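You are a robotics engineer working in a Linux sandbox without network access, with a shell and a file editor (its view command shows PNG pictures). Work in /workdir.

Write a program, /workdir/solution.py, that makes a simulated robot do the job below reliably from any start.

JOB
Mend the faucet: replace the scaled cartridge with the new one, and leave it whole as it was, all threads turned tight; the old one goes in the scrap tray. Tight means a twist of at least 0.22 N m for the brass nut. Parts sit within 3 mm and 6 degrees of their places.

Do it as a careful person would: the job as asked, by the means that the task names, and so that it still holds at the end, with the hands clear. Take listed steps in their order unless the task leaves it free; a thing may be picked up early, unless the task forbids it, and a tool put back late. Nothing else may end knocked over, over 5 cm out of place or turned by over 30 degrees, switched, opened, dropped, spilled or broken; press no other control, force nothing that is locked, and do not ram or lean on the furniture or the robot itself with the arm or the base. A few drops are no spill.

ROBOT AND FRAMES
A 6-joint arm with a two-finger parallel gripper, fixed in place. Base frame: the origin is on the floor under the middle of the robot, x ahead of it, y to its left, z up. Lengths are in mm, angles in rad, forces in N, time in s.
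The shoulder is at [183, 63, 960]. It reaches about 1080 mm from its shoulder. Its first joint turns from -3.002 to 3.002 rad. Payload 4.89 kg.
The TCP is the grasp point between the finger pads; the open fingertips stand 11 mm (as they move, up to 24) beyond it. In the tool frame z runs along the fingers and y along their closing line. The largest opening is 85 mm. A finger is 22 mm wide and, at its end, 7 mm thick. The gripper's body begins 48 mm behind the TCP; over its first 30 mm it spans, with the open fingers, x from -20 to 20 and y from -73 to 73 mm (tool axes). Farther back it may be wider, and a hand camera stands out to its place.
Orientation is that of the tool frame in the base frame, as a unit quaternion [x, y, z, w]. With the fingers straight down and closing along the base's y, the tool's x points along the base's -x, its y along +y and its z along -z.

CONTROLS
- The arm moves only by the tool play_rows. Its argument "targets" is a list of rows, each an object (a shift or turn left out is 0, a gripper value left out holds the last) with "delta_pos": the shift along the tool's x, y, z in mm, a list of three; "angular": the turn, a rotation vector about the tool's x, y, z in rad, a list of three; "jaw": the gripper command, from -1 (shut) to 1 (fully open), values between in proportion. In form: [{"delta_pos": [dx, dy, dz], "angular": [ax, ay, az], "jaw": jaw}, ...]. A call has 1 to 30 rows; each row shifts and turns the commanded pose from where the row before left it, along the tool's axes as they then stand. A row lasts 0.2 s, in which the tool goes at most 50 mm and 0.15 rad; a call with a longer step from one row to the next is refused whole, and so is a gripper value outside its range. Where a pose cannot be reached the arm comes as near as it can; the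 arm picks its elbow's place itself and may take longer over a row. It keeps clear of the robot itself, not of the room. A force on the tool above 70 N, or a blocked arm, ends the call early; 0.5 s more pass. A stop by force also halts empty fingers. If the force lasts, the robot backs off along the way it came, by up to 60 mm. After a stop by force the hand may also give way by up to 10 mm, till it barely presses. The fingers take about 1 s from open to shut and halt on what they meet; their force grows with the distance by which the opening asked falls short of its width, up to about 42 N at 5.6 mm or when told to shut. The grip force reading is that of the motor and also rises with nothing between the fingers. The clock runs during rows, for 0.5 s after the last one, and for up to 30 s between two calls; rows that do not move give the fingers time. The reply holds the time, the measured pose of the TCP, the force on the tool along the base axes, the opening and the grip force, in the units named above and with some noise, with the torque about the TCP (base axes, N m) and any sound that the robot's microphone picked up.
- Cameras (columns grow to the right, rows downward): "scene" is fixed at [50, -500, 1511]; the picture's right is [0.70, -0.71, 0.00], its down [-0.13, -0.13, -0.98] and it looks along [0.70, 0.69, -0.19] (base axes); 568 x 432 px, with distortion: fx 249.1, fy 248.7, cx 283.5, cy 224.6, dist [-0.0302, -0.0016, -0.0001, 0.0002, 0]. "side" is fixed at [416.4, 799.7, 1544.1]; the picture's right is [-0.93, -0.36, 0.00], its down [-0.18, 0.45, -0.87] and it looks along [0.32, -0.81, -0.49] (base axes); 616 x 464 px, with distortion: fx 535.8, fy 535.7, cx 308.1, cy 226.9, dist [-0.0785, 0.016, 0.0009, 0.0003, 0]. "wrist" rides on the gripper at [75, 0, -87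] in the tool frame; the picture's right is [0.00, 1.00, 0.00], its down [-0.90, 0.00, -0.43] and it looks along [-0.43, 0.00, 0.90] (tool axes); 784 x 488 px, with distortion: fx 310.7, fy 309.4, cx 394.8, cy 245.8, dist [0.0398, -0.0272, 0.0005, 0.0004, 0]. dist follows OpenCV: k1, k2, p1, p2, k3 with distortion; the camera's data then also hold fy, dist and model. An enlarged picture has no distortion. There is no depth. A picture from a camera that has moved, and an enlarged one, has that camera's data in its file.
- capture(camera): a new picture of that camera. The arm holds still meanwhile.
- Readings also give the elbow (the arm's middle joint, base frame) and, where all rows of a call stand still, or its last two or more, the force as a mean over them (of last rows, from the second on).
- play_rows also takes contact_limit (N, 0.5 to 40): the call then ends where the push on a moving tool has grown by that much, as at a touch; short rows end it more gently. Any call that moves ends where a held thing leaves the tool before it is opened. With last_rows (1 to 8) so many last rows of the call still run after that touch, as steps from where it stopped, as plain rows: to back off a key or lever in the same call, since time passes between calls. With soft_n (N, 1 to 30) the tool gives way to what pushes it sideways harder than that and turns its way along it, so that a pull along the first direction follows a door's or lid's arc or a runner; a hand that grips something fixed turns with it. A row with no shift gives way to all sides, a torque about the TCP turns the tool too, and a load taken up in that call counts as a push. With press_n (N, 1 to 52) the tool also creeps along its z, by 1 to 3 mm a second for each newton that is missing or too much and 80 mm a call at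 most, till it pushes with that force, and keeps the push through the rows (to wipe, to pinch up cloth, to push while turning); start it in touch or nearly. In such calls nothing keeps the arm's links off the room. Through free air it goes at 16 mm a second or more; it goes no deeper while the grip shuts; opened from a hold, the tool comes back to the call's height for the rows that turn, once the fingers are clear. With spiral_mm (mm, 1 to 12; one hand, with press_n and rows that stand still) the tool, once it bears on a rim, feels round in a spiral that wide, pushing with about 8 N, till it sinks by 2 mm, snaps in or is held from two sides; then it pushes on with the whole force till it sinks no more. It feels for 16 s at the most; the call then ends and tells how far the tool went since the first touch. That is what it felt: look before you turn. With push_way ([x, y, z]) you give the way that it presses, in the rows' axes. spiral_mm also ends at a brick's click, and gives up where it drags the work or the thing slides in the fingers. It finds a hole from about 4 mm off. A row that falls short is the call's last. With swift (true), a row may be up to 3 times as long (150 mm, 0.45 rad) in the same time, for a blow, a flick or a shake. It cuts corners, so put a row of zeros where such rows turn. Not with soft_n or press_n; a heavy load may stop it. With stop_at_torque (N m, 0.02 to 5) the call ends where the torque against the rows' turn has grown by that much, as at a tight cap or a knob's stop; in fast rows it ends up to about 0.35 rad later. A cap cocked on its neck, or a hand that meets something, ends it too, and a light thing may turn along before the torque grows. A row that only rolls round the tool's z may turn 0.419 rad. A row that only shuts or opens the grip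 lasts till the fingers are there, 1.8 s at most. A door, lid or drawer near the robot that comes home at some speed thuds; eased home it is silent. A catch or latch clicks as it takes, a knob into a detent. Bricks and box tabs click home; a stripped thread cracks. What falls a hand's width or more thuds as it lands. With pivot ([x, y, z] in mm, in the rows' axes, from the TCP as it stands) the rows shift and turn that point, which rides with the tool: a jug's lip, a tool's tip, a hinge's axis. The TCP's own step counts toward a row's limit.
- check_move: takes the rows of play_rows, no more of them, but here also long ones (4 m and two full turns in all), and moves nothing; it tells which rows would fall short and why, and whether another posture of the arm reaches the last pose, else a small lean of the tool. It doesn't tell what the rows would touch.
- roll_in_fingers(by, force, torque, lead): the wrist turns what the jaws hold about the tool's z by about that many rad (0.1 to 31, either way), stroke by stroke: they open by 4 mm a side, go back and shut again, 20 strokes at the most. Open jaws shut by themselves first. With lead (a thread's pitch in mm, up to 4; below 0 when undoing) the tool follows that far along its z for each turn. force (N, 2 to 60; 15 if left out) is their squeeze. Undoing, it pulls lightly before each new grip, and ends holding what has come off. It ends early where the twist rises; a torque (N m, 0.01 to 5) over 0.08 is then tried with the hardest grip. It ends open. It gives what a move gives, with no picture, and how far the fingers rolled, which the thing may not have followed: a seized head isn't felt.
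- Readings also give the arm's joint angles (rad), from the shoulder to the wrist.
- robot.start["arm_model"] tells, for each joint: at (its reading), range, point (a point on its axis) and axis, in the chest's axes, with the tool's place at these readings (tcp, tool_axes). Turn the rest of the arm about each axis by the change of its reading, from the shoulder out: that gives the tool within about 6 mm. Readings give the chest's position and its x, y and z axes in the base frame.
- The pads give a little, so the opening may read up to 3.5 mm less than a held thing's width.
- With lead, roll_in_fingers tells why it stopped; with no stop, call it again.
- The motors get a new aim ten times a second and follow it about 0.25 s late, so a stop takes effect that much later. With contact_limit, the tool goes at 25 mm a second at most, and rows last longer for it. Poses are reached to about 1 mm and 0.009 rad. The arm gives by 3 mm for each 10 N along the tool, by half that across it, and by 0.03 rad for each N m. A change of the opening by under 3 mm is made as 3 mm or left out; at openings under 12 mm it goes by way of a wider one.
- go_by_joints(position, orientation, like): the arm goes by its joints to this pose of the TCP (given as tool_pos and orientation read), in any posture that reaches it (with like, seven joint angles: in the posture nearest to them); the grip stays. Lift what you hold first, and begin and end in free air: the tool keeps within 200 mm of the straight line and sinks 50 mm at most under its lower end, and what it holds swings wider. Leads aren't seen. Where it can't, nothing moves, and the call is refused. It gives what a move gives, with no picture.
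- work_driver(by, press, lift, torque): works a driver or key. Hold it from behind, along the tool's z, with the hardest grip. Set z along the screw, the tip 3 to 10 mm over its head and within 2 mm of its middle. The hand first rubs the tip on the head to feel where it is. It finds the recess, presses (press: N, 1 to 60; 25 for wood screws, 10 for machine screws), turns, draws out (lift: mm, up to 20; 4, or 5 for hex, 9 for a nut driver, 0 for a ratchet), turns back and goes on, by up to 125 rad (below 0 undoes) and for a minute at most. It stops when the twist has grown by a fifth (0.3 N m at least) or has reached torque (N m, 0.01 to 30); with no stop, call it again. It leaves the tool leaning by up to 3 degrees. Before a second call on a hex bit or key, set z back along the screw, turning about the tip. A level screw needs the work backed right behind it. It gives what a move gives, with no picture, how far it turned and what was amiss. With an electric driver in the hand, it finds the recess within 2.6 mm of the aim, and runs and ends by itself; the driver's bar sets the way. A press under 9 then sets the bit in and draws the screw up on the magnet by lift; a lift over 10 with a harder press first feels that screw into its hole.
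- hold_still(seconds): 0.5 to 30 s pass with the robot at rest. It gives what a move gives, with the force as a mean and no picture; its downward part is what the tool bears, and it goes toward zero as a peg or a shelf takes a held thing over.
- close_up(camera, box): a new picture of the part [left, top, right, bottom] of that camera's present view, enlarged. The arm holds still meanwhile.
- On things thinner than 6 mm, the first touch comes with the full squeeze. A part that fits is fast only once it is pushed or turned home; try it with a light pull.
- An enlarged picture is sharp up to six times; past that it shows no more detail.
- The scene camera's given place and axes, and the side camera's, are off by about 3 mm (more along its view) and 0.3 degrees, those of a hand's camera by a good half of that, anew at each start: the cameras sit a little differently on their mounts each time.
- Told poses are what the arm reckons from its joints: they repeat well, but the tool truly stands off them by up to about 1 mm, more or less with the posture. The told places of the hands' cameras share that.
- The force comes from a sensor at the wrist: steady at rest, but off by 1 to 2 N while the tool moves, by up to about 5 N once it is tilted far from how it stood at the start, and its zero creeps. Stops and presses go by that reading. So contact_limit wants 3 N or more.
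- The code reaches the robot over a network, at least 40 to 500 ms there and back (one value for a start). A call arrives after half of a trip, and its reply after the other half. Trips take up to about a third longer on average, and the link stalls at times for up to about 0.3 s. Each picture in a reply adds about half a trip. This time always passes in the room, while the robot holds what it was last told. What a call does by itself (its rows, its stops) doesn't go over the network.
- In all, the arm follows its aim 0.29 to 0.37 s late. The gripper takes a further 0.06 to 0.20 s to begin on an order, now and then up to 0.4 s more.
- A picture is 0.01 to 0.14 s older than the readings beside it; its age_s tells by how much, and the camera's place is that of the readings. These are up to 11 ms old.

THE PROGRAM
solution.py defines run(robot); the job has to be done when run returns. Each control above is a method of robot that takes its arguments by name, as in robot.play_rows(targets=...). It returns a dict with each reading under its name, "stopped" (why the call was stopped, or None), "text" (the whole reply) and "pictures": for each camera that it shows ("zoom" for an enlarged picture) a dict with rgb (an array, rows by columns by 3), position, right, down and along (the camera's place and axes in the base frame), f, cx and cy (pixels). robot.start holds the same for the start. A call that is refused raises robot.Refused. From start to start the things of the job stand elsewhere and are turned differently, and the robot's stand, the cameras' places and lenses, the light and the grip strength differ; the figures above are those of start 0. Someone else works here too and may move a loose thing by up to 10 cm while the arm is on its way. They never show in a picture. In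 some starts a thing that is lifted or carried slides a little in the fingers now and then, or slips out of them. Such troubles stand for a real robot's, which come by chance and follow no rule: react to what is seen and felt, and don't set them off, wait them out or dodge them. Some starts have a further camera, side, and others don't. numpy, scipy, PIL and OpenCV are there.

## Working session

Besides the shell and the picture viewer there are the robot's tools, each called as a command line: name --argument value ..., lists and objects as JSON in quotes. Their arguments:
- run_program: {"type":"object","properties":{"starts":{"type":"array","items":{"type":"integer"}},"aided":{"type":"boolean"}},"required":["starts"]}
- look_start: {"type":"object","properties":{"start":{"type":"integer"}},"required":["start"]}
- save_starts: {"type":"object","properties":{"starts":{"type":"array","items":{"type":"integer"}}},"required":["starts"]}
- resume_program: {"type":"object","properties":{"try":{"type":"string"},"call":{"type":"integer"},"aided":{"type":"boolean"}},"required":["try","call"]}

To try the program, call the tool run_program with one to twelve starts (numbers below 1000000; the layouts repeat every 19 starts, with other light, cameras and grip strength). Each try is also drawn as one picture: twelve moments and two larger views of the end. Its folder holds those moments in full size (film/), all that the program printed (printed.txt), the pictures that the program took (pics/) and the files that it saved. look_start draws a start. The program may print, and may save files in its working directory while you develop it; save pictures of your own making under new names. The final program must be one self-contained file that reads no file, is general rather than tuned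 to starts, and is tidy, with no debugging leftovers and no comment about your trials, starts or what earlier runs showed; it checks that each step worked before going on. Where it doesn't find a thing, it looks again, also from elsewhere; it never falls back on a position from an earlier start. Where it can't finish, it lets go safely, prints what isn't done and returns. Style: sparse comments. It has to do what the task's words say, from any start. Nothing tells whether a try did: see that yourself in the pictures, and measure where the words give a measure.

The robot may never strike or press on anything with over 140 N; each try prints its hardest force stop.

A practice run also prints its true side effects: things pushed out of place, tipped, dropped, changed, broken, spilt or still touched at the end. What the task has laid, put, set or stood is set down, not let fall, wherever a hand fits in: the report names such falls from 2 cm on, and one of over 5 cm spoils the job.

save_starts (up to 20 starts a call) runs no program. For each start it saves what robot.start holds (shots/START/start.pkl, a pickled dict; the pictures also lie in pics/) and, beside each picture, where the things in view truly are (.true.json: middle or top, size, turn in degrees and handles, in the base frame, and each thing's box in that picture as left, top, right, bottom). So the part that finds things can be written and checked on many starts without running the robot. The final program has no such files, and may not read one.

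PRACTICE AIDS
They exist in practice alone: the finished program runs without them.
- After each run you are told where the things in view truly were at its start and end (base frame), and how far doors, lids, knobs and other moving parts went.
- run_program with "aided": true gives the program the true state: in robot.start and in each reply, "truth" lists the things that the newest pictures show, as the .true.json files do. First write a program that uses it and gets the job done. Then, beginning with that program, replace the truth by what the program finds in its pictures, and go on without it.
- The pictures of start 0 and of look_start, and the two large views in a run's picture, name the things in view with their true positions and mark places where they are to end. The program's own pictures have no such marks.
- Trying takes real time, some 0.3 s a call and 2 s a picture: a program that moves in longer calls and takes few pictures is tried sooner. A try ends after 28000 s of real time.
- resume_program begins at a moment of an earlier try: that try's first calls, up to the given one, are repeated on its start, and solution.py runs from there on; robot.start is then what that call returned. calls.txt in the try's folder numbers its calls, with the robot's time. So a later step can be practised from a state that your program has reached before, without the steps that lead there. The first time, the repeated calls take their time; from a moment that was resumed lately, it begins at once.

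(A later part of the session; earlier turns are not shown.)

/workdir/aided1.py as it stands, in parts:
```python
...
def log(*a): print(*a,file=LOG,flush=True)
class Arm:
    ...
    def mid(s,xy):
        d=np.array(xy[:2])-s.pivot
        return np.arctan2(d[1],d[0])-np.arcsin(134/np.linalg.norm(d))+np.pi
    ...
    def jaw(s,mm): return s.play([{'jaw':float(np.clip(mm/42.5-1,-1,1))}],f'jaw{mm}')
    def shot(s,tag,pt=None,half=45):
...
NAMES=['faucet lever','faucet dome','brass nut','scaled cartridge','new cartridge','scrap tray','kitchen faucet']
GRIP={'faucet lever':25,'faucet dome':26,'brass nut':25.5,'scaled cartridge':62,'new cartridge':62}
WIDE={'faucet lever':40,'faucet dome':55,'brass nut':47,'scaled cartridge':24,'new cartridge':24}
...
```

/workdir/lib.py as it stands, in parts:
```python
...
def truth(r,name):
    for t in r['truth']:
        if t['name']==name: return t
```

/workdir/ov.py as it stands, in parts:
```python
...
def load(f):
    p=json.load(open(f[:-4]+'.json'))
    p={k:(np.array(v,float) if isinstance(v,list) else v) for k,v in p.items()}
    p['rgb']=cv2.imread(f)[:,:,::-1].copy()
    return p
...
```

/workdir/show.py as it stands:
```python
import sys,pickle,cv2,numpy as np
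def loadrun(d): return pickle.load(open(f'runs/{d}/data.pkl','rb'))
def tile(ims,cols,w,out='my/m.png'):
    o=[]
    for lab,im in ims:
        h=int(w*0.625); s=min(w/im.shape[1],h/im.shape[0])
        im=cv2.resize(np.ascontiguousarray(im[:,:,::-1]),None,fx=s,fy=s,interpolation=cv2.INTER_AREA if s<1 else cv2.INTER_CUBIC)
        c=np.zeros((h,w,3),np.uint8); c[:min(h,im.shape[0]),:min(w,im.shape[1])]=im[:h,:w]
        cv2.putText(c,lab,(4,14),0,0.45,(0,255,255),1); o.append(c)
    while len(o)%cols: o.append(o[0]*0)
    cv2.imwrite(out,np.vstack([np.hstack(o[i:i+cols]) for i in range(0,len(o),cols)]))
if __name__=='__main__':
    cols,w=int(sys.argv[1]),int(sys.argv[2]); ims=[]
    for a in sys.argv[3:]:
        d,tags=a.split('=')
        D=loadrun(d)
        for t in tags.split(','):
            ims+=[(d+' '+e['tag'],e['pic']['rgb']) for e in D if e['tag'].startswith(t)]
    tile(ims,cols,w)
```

View /workdir/my/m.png

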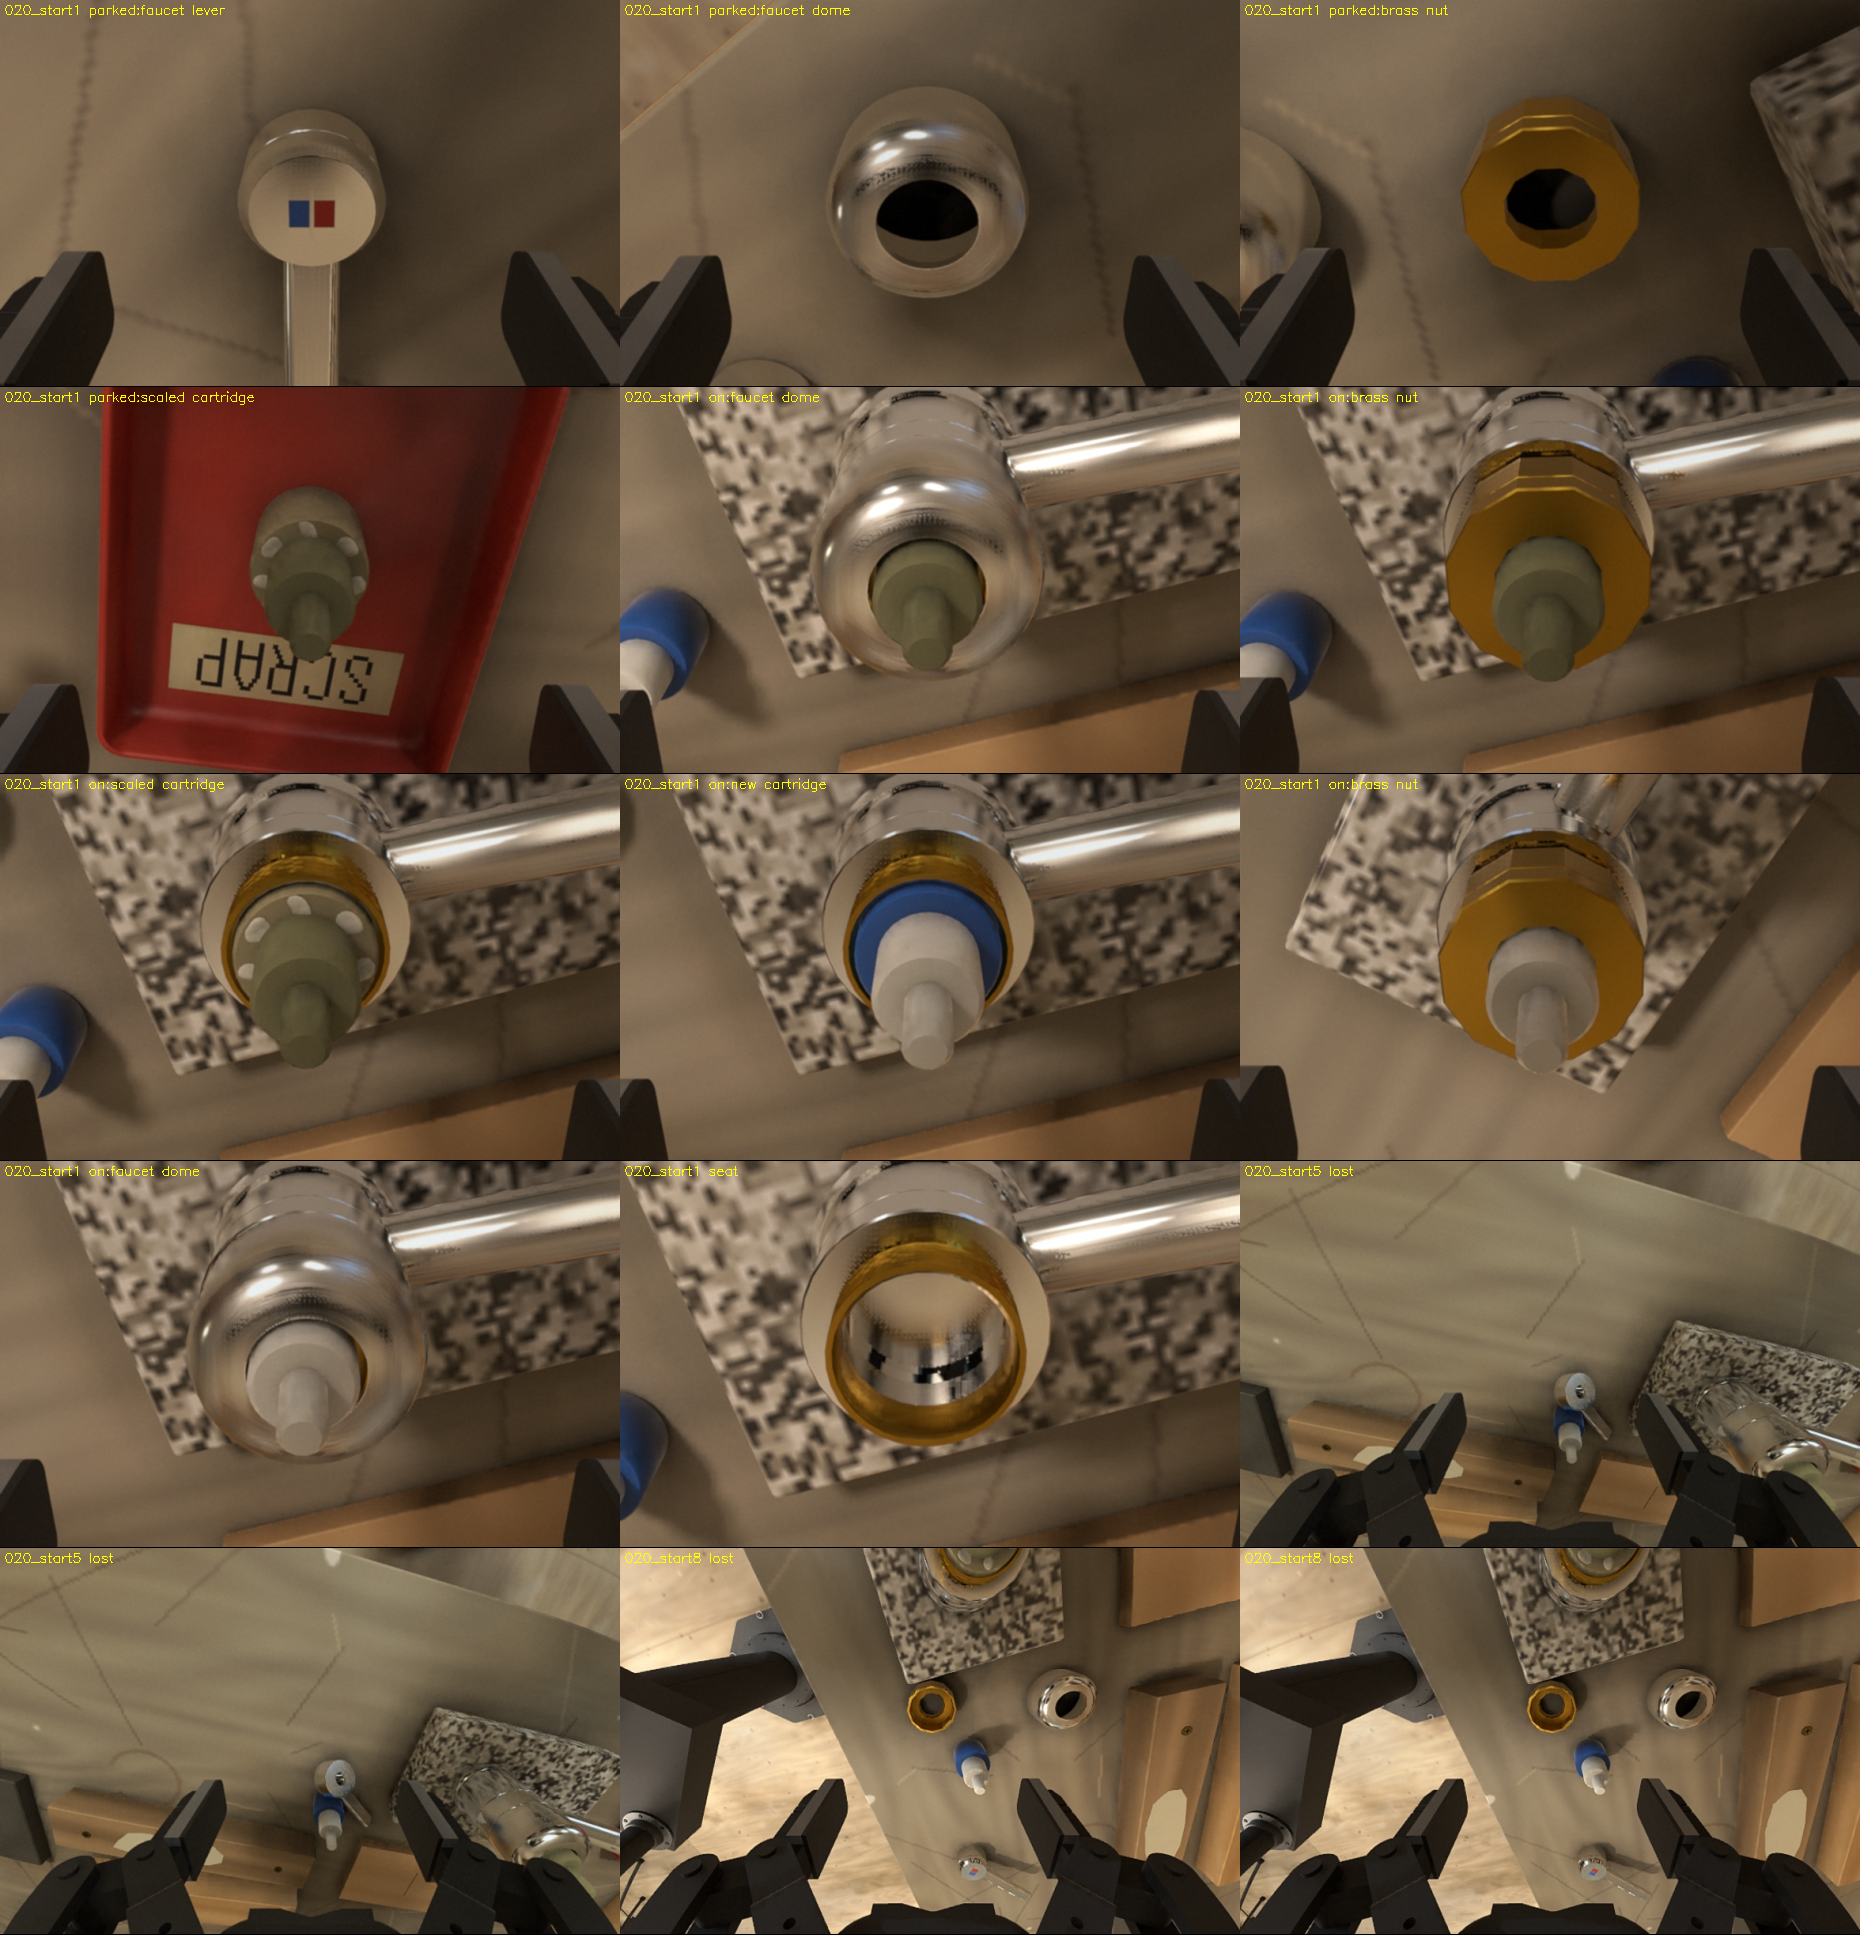

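```bash
cd /workdir && cat > vis.py <<'E'
import cv2
import numpy as np
from scipy.optimize import least_squares
from scipy.spatial.transform import Rotation

UP = np.array([0.0, 0.0, 1.0])


def unit(angle):
    return np.array([np.cos(angle), np.sin(angle), 0.0])


def heading(v):
    return np.arctan2(v[1], v[0])


def wrap(angle, period=2 * np.pi):
    return (angle + period / 2) % period - period / 2


def turned(rotvec):
    return Rotation.from_rotvec(rotvec).as_matrix()


def at(xy, z):
    return np.array([xy[0], xy[1], z], float)


def apart(a, b):
    return np.hypot(a[0] - b[0], a[1] - b[1])


class View:
    def __init__(self, pic, mount):
        self.rgb = pic['rgb']
        self.f = np.array([pic['f'], pic.get('fy', pic['f'])])
        self.c = np.array([pic['cx'], pic['cy']])
        if 'dist' in pic:
            k = np.array([[self.f[0], 0, self.c[0]], [0, self.f[1], self.c[1]], [0, 0, 1]])
            self.rgb = cv2.undistort(self.rgb, k, np.array(pic['dist'], float))
        self.told = np.array(pic['position'], float), np.column_stack([pic['right'], pic['down'], pic['along']])
        self.remount(mount)

    def remount(self, mount):
        pos, axes = self.told
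        self.pos, self.axes = pos + axes @ mount[:3], axes @ turned(mount[3:])

    def pixel(self, points):
        v = (points - self.pos) @ self.axes
        return self.c + self.f * v[..., :2] / np.maximum(v[..., 2:], 1)

    def ray(self, pixel):
        v = (np.asarray(pixel) - self.c) / self.f
        return np.concatenate([v, np.ones_like(v[..., :1])], -1) @ self.axes.T

    def point(self, pixel, z):
        ray = self.ray(pixel)
        return self.pos + ray * (z - self.pos[2]) / np.minimum(ray[..., 2:], -1e-3)


def blobs(mask, least):
    count, labels, stats, _ = cv2.connectedComponentsWithStats(mask.astype(np.uint8))
    order = 1 + np.argsort(-stats[1:, 4])
    return [np.argwhere(labels == k)[:, ::-1].astype(float) for k in order[:40] if stats[k, 4] >= least]


def find_logo(view):
    r, g, b = np.moveaxis(np.log(cv2.GaussianBlur(view.rgb.astype(np.float32), (0, 0), 0.8) + 8), 2, 0)
    best = None
    reds = blobs((r - g > 0.65) & (g - b < 0.45 * (r - g)), 12)
    for blue in blobs(b - r > 0.2, 12):
        for red in reds:
            size = np.sqrt((len(red) + len(blue)) / 2)
            odd = abs(np.log(len(red) / len(blue))) + 2 * abs(np.log(apart(red.mean(0), blue.mean(0)) / size))
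            if odd < 0.9 and (best is None or odd < best[0]):
                best = odd, blue, red
    return best
E
cat > t1.py <<'E'
from vis import *
from show import *
import glob
ims=[]
for d in sorted(glob.glob('runs/020*')):
    D=loadrun(d[5:])
    for e in D:
        if e['tag'] in('slab','lever0','cal'):
            v=View(e['pic'],np.zeros(6)); b=find_logo(v)
            if b is None: print(d,e['tag'],'NONE'); ims.append((d,v.rgb)); continue
            pb,pr=v.point(b[1],1040.5),v.point(b[2],1040.5)
            a=pr.mean(0)-pb.mean(0); n=np.linalg.norm(a); a/=n
            ext=lambda p:np.round([np.std(p@a)*12**.5,np.std(p@np.cross(UP,a))*12**.5],2)
            if e['tag']!='cal' or d.endswith('t1'): print(d,e['tag'],round(b[0],2),len(b[1]),len(b[2]),np.round((pb.mean(0)+pr.mean(0))/2,1),round(n,2),round(np.degrees(heading(a)),1),ext(pb),ext(pr))
if ims: tile(ims,3,600)
E
python3 t1.py
```

```text
runs/020_start0 slab 0.47 82 106 [ 815.   -71.1 1040.5] 6.92 -179.4 [4.74 7.46] [5.63 7.88]
runs/020_start0 lever0 0.24 527 585 [ 816.5  -70.7 1040.5] 6.66 179.9 [5.25 7.76] [5.47 7.94]
runs/020_start1 slab 0.45 106 129 [ 765.2  -71.5 1040.5] 6.96 -179.9 [5.27 7.83] [5.91 8.22]
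runs/020_start1 lever0 0.17 526 570 [ 765.   -71.4 1040.5] 6.68 180.0 [5.18 7.71] [5.31 7.8 ]
runs/020_start1 cal 0.19 2638 2279 [ 763.9  -69.9 1040.5] 6.69 -179.8 [5.11 7.69] [4.84 7.42]
runs/020_start1 cal 0.23 2680 2766 [ 764.1  -70.7 1040.5] 6.69 179.5 [5.23 7.95] [5.28 7.99]
runs/020_start1 cal 0.15 2668 2880 [ 764.8  -70.6 1040.5] 6.7 180.0 [5.33 7.86] [5.39 7.93]
runs/020_start1 cal 0.18 2817 2802 [ 764.7  -69.7 1040.5] 6.68 179.7 [5.31 8.02] [5.33 8.07]
runs/020_start10 slab 0.46 81 100 [ 623.1  524.1 1040.5] 6.77 -135.7 [4.72 7.36] [5.34 7.87]
runs/020_start10 lever0 0.03 511 506 [ 623.4  525.6 1040.5] 6.67 -135.2 [5.07 7.61] [4.94 7.46]
runs/020_start11 slab 0.32 96 94 [ 626.   527.3 1040.5] 6.88 -132.6 [5.47 7.72] [5.13 8.12]
runs/020_start11 lever0 0.2 558 580 [ 626.1  528.  1040.5] 6.66 -134.8 [5.41 7.93] [5.4  7.95]
runs/020_start2 slab 0.35 74 87 [ 660.8  492.7 1040.5] 6.7 -136.4 [4.58 7.06] [5.13 7.38]
runs/020_start2 lever0 0.13 485 528 [ 661.1  491.3 1040.5] 6.58 -134.7 [4.96 7.49] [5.12 7.59]
runs/020_start3 slab 0.53 97 115 [ 587.9  492.5 1040.5] 6.45 -135.0 [5.03 7.69] [5.73 7.77]
runs/020_start3 lever0 0.17 543 561 [ 589.1  493.1 1040.5] 6.62 -135.0 [5.31 7.8 ] [5.28 7.79]
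runs/020_start4 slab 0.5 63 81 [ 698.1  528.2 1040.5] 6.68 -136.7 [4.29 7.04] [5.14 7.43]
runs/020_start4 lever0 0.12 484 512 [ 697.   527.3 1040.5] 6.52 -135.5 [4.99 7.46] [5.01 7.55]
runs/020_start5 slab 0.1 117 108 [ 456.  -485.4 1040.5] 6.53 135.1 [5.05 7.45] [4.69 7.18]
runs/020_start5 lever0 0.12 560 555 [ 455.5 -485.5 1040.5] 6.62 135.0 [5.4  7.93] [5.25 7.74]
runs/020_start6 slab 0.25 77 91 [ 520.   488.3 1040.5] 6.5 -135.5 [4.04 6.87] [4.56 6.92]
runs/020_start6 lever0 0.05 500 516 [ 520.5  489.1 1040.5] 6.75 -135.5 [5.02 7.52] [5.02 7.47]
runs/020_start7 slab 0.35 107 114 [ 555.3  525.4 1040.5] 6.83 -134.8 [5.44 7.85] [5.64 7.76]
runs/020_start7 lever0 0.2 545 558 [ 555.6  526.4 1040.5] 6.54 -134.6 [5.35 7.76] [5.26 7.78]
runs/020_start8 slab 0.14 119 110 [ 490.9 -448.3 1040.5] 6.38 134.6 [5.14 7.37] [4.77 7.19]
runs/020_start8 lever0 0.24 556 593 [ 490.7 -447.9 1040.5] 6.56 135.5 [5.37 7.85] [5.43 7.93]
runs/020_start9 slab 0.61 66 89 [ 660.8  560.8 1040.5] 6.62 -134.5 [4.6  6.87] [5.61 7.28]
runs/020_start9 lever0 0.22 492 555 [ 660.9  561.5 1040.5] 6.56 -134.6 [4.99 7.54] [5.29 7.66]
```

```bash
cd /workdir && cat >> vis.py <<'E'


def solve_mount(sights, guess, top=None):
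    def misfit(q):
        side = 3.34 * unit(q[9] + np.pi / 2)
        out = [q[:3] / 1.5, q[3:6] / 0.003, [] if top is None else [(q[8] - top) / 0.2]]
        for view, pixels in sights:
            view.remount(q[:6])
            scale = np.linalg.norm(view.pos - q[6:9])
            out.append((view.pixel(np.array([q[6:9] - side, q[6:9] + side])) - pixels).ravel() / view.f[0] * scale / (0.0008 * scale))
        return np.concatenate(out)
    fit = least_squares(misfit, np.r_[np.zeros(6), guess], x_scale=np.r_[1, 1, 1, .005, .005, .005, 1, 1, 1, .1], loss='soft_l1')
    return fit.x[:6], fit.x[6:9], fit.x[9], fit.fun
E
cat > t2.py <<'E'
from vis import *
from show import *
import glob,pickle
M={}
np.set_printoptions(suppress=True,precision=2,linewidth=200)
for d in sorted(glob.glob('runs/020*')):
    D=loadrun(d[5:]); S=[]
    for e in D:
        if e['tag'] in('slab','lever0','cal'):
            v=View(e['pic'],np.zeros(6)); b=find_logo(v); S.append((v,np.array([b[1].mean(0),b[2].mean(0)])))
    p=v.point(S[-1][1],1040.5); g=np.r_[p.mean(0),heading(p[1]-p[0])-np.pi/2]
    tz=[float(l.split('p=[')[1].split(']')[0].split(',')[2]) for l in open(d+'/log.txt') if l.startswith('touchtop')][0]
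    m0,F0,h0,r=solve_mount(S,g)
    m,F,h,r=solve_mount(S,g,1040.5)
    print(d[5:],tz,'free',F0,'fix',F,round(np.degrees(h),2),m[:3],np.degrees(m[3:]),np.std(r[7:]).round(2),D[4]['truth']['faucet dome']['centre'])
    M[d[5:]]=(m,F,h)
pickle.dump(M,open('mounts.pkl','wb'))
E
python3 t2.py
```

```text
020_start0 1065.6 free [ 814.8   -71.09 1042.11] fix [ 814.81  -71.1  1040.51] -269.62 [-1.74 -1.19  1.96] [-0.14  0.2  -0.02] 0.69 [815.0, -70.0, 990.0]
020_start1 1065.3 free [ 764.39  -70.24 1042.13] fix [ 764.39  -70.24 1040.51] 90.13 [0.03 0.11 1.51] [ 0.11  0.16 -0.18] 0.34 [765.0, -70.0, 990.0]
020_start10 1065.4 free [ 625.42  527.35 1039.4 ] fix [ 625.42  527.35 1040.49] -224.62 [0.15 2.29 0.99] [-0.04  0.07  0.03] 0.8 [626.0, 527.0, 990.0]
020_start11 1065.3 free [ 625.3   526.49 1041.93] fix [ 625.3   526.49 1040.51] -224.78 [-1.21 -0.86  1.4 ] [-0.02  0.12  0.05] 1.34 [626.0, 527.0, 990.0]
020_start2 1064.6 free [ 661.23  491.3  1039.17] fix [ 661.23  491.3  1040.49] -224.77 [ 0.48 -0.38 -1.75] [ 0.01 -0.22 -0.17] 0.67 [661.0, 492.0, 990.0]
020_start3 1065.1 free [ 590.57  491.89 1040.11] fix [ 590.57  491.89 1040.5 ] -224.77 [-1.71 -0.02  0.19] [-0.15 -0.07 -0.15] 0.76 [590.0, 492.0, 990.0]
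020_start4 1065.2 free [ 696.36  527.12 1038.9 ] fix [ 696.36  527.12 1040.49] -224.64 [ 0.05 -0.84 -2.58] [ 0.09  0.02 -0.07] 0.51 [696.0, 527.0, 990.0]
020_start5 1065.5 free [ 455.92 -484.38 1040.42] fix [ 455.92 -484.38 1040.5 ] 44.18 [ 0.23 -0.76 -0.23] [-0.01  0.09 -0.22] 0.67 [456.0, -484.0, 990.0]
020_start6 1064.6 free [ 519.94  491.19 1041.12] fix [ 519.94  491.19 1040.5 ] -224.59 [1.98 1.29 2.65] [-0.01 -0.    0.05] 0.68 [520.0, 492.0, 990.0]
020_start7 1065.7 free [ 554.74  525.85 1038.28] fix [ 554.73  525.86 1040.49] -224.73 [-0.35 -1.89 -0.76] [-0.23  0.14  0.02] 0.79 [555.0, 527.0, 990.0]
020_start8 1065.2 free [ 490.77 -448.36 1039.69] fix [ 490.77 -448.36 1040.49] 45.16 [ 0.02  0.27 -0.68] [ 0.03 -0.03  0.06] 0.48 [491.0, -449.0, 990.0]
020_start9 1064.5 free [ 661.62  562.07 1038.32] fix [ 661.61  562.08 1040.48] -224.57 [-0.02  0.23 -1.24] [-0.05  0.05  0.01] 0.75 [661.0, 562.0, 990.0]
```

```bash
cd /workdir && cat > dev.py <<'E'
import pickle,numpy as np
class Proxy:
    def __init__(s,robot,layout):
        s._r=robot; st=dict(robot.start)
        base=pickle.load(open(f'/workdir/shots/{layout}/start.pkl','rb'))
        st.setdefault('arm_model',base['arm_model'])
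        if 'tool_pos' not in st or 'wrist' not in st.get('pictures',{}):
            st.update(robot.hold_still(seconds=0.5)); st['pictures']=robot.capture(camera='wrist')['pictures']
        s.start=st
    def __getattr__(s,k): return getattr(s._r,k)
E
cat > exp_drop.py <<'E'
import sys; sys.path.insert(0,'/workdir')
from aided1 import *
from dev import Proxy
def go(robot,layout,seed,F,head,tilted):
    rng=np.random.default_rng(seed)
    robot=Proxy(robot,layout); a=Arm(robot); B=880
    V=unit(head); U=unit(head-np.pi/2); F=at(F,0)
    def look(p,tag,side=0,half=75,z=1085):
        az=np.arctan2(*(p[:2]-a.pivot)[::-1]); q=at(p,z)-35*unit(az)+side*unit(az+np.pi/2)
        a.go(q,np.arctan2(*(q[:2]-a.pivot)[::-1])+np.pi); a.shot(tag,at(p,B+15),half)
    a.go(at(a.pos,1090),jaw=85); a.shot('all'); look(F-200*V,'all',half=300); a.shot('all')
    def foot(n):
        t=a.truth[n]; return at(t['centre'],t['foot_top_z'][0])+33.7*unit(np.radians(t['yaw']))*(n=='faucet lever')
    try:
        for n,u,v in (('faucet lever',10,-390),('faucet dome',30,-290),('brass nut',0,-200),('new cartridge',-30,-130),('scaled cartridge',-95,150)):
            out=[]
            for k in range(6):
                p=foot(n); y=a.mid(p)
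                if n=='faucet lever': y+=wrap(np.radians(a.truth[n]['yaw'])-y)
                if n=='brass nut': y+=wrap(np.radians(a.truth[n]['yaw']+15)-y,np.pi/6)
                if abs(y-a.mid(p))>2.9: break
                a.go(at(a.pos,1085)); a.go(at(p,1085),y,jaw=WIDE[n]+16); a.go(at(p,p[2]+GRIP[n]),step=25); a.jaw(WIDE[n]-3.5)
                a.go(at(p,1040+GRIP[n]),step=30)
                q=F+u*U+v*V; d=rng.uniform(0,6.28)
                a.go(at(q,1040+GRIP[n]-(60 if tilted else 0)),a.mid(q),lean=unit(d)*tilted,step=30)
                e=rng.uniform(0,6.28)
                a.go(a.aim[:3]+(0 if tilted else 60)*unit(e)*[0.3,1,0],lean=unit(d)*tilted,step=20,jaw=85,still=8)
                a.go(at(a.pos,1090)); a.shot('after')
                t=a.truth[n]; out.append((t['tilt'],t['foot_top_z'],np.round(np.array(t['centre'][:2])-q[:2]).tolist()))
                if t['tilt']>3 or abs(t['foot_top_z'][0]-880)>2: break
            print(n,out)
        for n in NAMES[:5]:
            p=np.array(a.truth[n]['centre'])
            if p[2]<800: continue
            for side in (-90,90): look(p,'lie:'+n,side)
            print(n,a.truth[n])
    finally: pickle.dump(a.data,open('data.pkl','wb'))
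E
grep -n "parked:scaled" runs/020_start1/log.txt; grep -B2 "parked:scaled" runs/020_start1/log.txt | cut -c1-100; sed -n '120,135p' runs/020_start1/calls.txt
cat > solution.py <<'E'
import sys; sys.path.insert(0,'/workdir')
import exp_drop,numpy as np
def run(robot): exp_drop.go(robot,1,0,(765,-70),np.pi/2,0)
E
```

```text
132:     TRUE parked:scaled cartridge scaled cartridge [750.0, 245.0, 921.0] -68.0 0 [884.0, 958.0] rel [-0.4 -0.3 77.2]
jaw46 t=270.2 p=[750.3, 245.2, 948.5] yaw=189.1 F=[-0.4, -0.7, -0.2] T=[0.11, -0.05, 0.02] op=46.4 g
go t=271.4 p=[749.7, 244.8, 998.2] yaw=189.1 F=[-0.4, -0.4, -0.4] T=[0.07, -0.06, 0.01] op=85.2 gf=0
     TRUE parked:scaled cartridge scaled cartridge [750.0, 245.0, 921.0] -68.0 0 [884.0, 958.0] rel 
120 245.7 s play_rows
121 245.8 s close_up
122 247.3 s play_rows
123 249.1 s play_rows
124 249.3 s close_up
125 250.8 s play_rows
126 252.4 s play_rows
127 252.6 s close_up
128 255.1 s play_rows
129 257.6 s play_rows
130 259.4 s play_rows
131 259.6 s close_up
132 262.7 s play_rows
133 262.9 s capture
134 264.0 s play_rows
135 265.6 s play_rows
```

```bash
cd /workdir && sed -n '136,143p' runs/020_start1/calls.txt
```

```text
136 265.8 s close_up
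137 268.8 s play_rows
138 270.2 s play_rows
139 271.4 s play_rows
140 271.6 s close_up
141 272.9 s play_rows
142 275.5 s play_rows
143 275.6 s close_up
```

resume_program --try "020_start1" --call 140 --aided true

```text
start 1: the program ran to its end; ended at 528 s after 162 calls; force stops 0; side effects: faucet cartridge old was dropped, not set down; picture: runs/021_start1/film.png
truly, at the start (base frame, mm): new cartridge middle [810.0, -197.0, 917.0], turned 142.0 degrees; faucet dome middle [765.0, -70.0, 990.0], turned -90.0 degrees; faucet lever middle [765.0, -36.0, 1034.0], turned -90.0 degrees; scrap tray top [750.0, 245.0, 884.0], turned 0.0 degrees
truly, at the end (base frame, mm): 
truly, parts that move: left cleat screw slides from 0 (shut) to 22 (open) mm: 0 at the start, 0 to 0 on the way, 0 at the end; middle cleat screw slides from 0 (shut) to 22 (open) mm: 0 at the start, 0 to 0 on the way, 0 at the end; glue gun trigger slides from 0 (shut) to 12 (open) mm: -0 at the start, -0 to -0 on the way, -0 at the end; glue gun switch turns from -25 (shut) to 25 (open) degrees: -25 at the start, -25 to -25 on the way, -25 at the end; vice jaw slides from 0 (shut) to 80 (open) mm: -0 at the start, -0 to -0 on the way, -0 at the end; vice screw bar turns from 0 (shut) to 200 (open) degrees: -0 at the start, -0 to -0 on the way, -0 at the end; left batten screw slides from 0 (shut) to 22 (open) mm: 22 at the start, 22 to 22 on the way, 22 at the end; right batten screw slides from 0 (shut) to 22 (open) mm: 22 at the start, 22 to 22 on the way, 22 at the end
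faucet lever [(174, [869.0, 917.0], [60.0, 62.0])]
faucet dome [(0, [880.0, 912.0], [-129.0, 69.0]), (0, [880.0, 912.0], [-129.0, 69.0]), (0, [880.0, 912.0], [-129.0, 69.0]), (0, [880.0, 912.0], [-129.0, 69.0]), (0, [880.0, 912.0], [-129.0, 69.0]), (0, [880.0, 912.0], [-129.0, 69.0])]
brass nut [(180, [880.0, 903.0], [35.0, -15.0])]
new cartridge [(0, [880.0, 954.0], [-13.0, 19.0]), (0, [880.0, 954.0], [-34.0, 6.0]), (0, [880.0, 954.0], [-34.0, 6.0]), (0, [880.0, 954.0], [-34.0, 6.0]), (0, [880.0, 954.0], [-34.0, 6.0]), (0, [880.0, 954.0], [-34.0, 6.0])]
scaled cartridge [(0, [884.0, 958.0], [80.0, 165.0])]
faucet lever {'name': 'faucet lever', 'centre': [836.0, -399.0, 893.0], 'size': [108.0, 40.0, 37.0], 'yaw': 130.0, 'tilt': 174, 'foot_top_z': [869.0, 917.0]}
faucet dome {'name': 'faucet dome', 'centre': [730.0, -263.0, 896.0], 'size': [55.0, 55.0, 32.0], 'yaw': 148.0, 'tilt': 180, 'foot_top_z': [880.0, 912.0]}
brass nut {'name': 'brass nut', 'centre': [800.0, -285.0, 892.0], 'size': [48.0, 48.0, 23.0], 'yaw': 12.0, 'tilt': 180, 'foot_top_z': [880.0, 903.0]}
scaled cartridge {'name': 'scaled cartridge', 'centre': [750.0, 245.0, 921.0], 'size': [35.0, 35.0, 74.0], 'yaw': -68.0, 'tilt': 0, 'foot_top_z': [884.0, 958.0]}
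new cartridge {'name': 'new cartridge', 'centre': [701.0, -194.0, 917.0], 'size': [35.0, 35.0, 74.0], 'yaw': -92.0, 'tilt': 0, 'foot_top_z': [880.0, 954.0]}
```

```bash
cd /workdir && python3 show.py 3 620 "021_start1=lie" && grep TRUE runs/021_start1/log.txt | cut -c1-130 | tail -22
```

```text
     TRUE all new cartridge [810.0, -197.0, 917.0] 142.0 0 [880.0, 954.0] rel [   9.8 -444.2  177. ]
     TRUE all faucet dome [666.0, -291.0, 896.0] -111.0 0 [880.0, 912.0] rel [ 166.8 -514.2  198.6]
     TRUE all brass nut [704.0, -199.0, 892.0] 108.0 0 [880.0, 903.0] rel [ 114.8 -429.3  201.9]
     TRUE all faucet lever [730.0, -422.0, 898.0] 138.0 0 [880.0, 917.0] rel [ 124.2 -653.6  197.7]
     TRUE all scaled cartridge [750.0, 245.0, 921.0] -68.0 0 [884.0, 958.0] rel [ -0.6   1.7 169.4]
     TRUE all scrap tray [750.0, 245.0, 894.0] 0.0 0 [880.0, 908.0] rel [ -0.6   1.9 196.4]
     TRUE all kitchen faucet [765.0, -5.0, 942.0] -90.0 0 [880.0, 1004.0] rel [  24.  -247.7  150.4]
     TRUE after faucet lever [835.0, -398.0, 893.0] 130.0 174 [869.0, 917.0] rel [-44.7  43.4 196.3]
     TRUE after faucet dome [730.0, -249.0, 896.0] 150.0 180 [880.0, 912.0] rel [ 20.4 -50.9 193.8]
     TRUE after brass nut [800.0, -285.0, 892.0] 12.0 180 [880.0, 903.0] rel [-58.1 -45.8 197.9]
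     TRUE after new cartridge [722.0, -181.0, 917.0] 162.0 0 [880.0, 954.0] rel [ 11.7  32.4 173.2]
     TRUE after new cartridge [701.0, -194.0, 917.0] -92.0 0 [880.0, 954.0] rel [  6.5 -26.9 172.9]
     TRUE after faucet dome [730.0, -263.0, 896.0] 148.0 180 [880.0, 912.0] rel [-51.1 -74.6 194.1]
```

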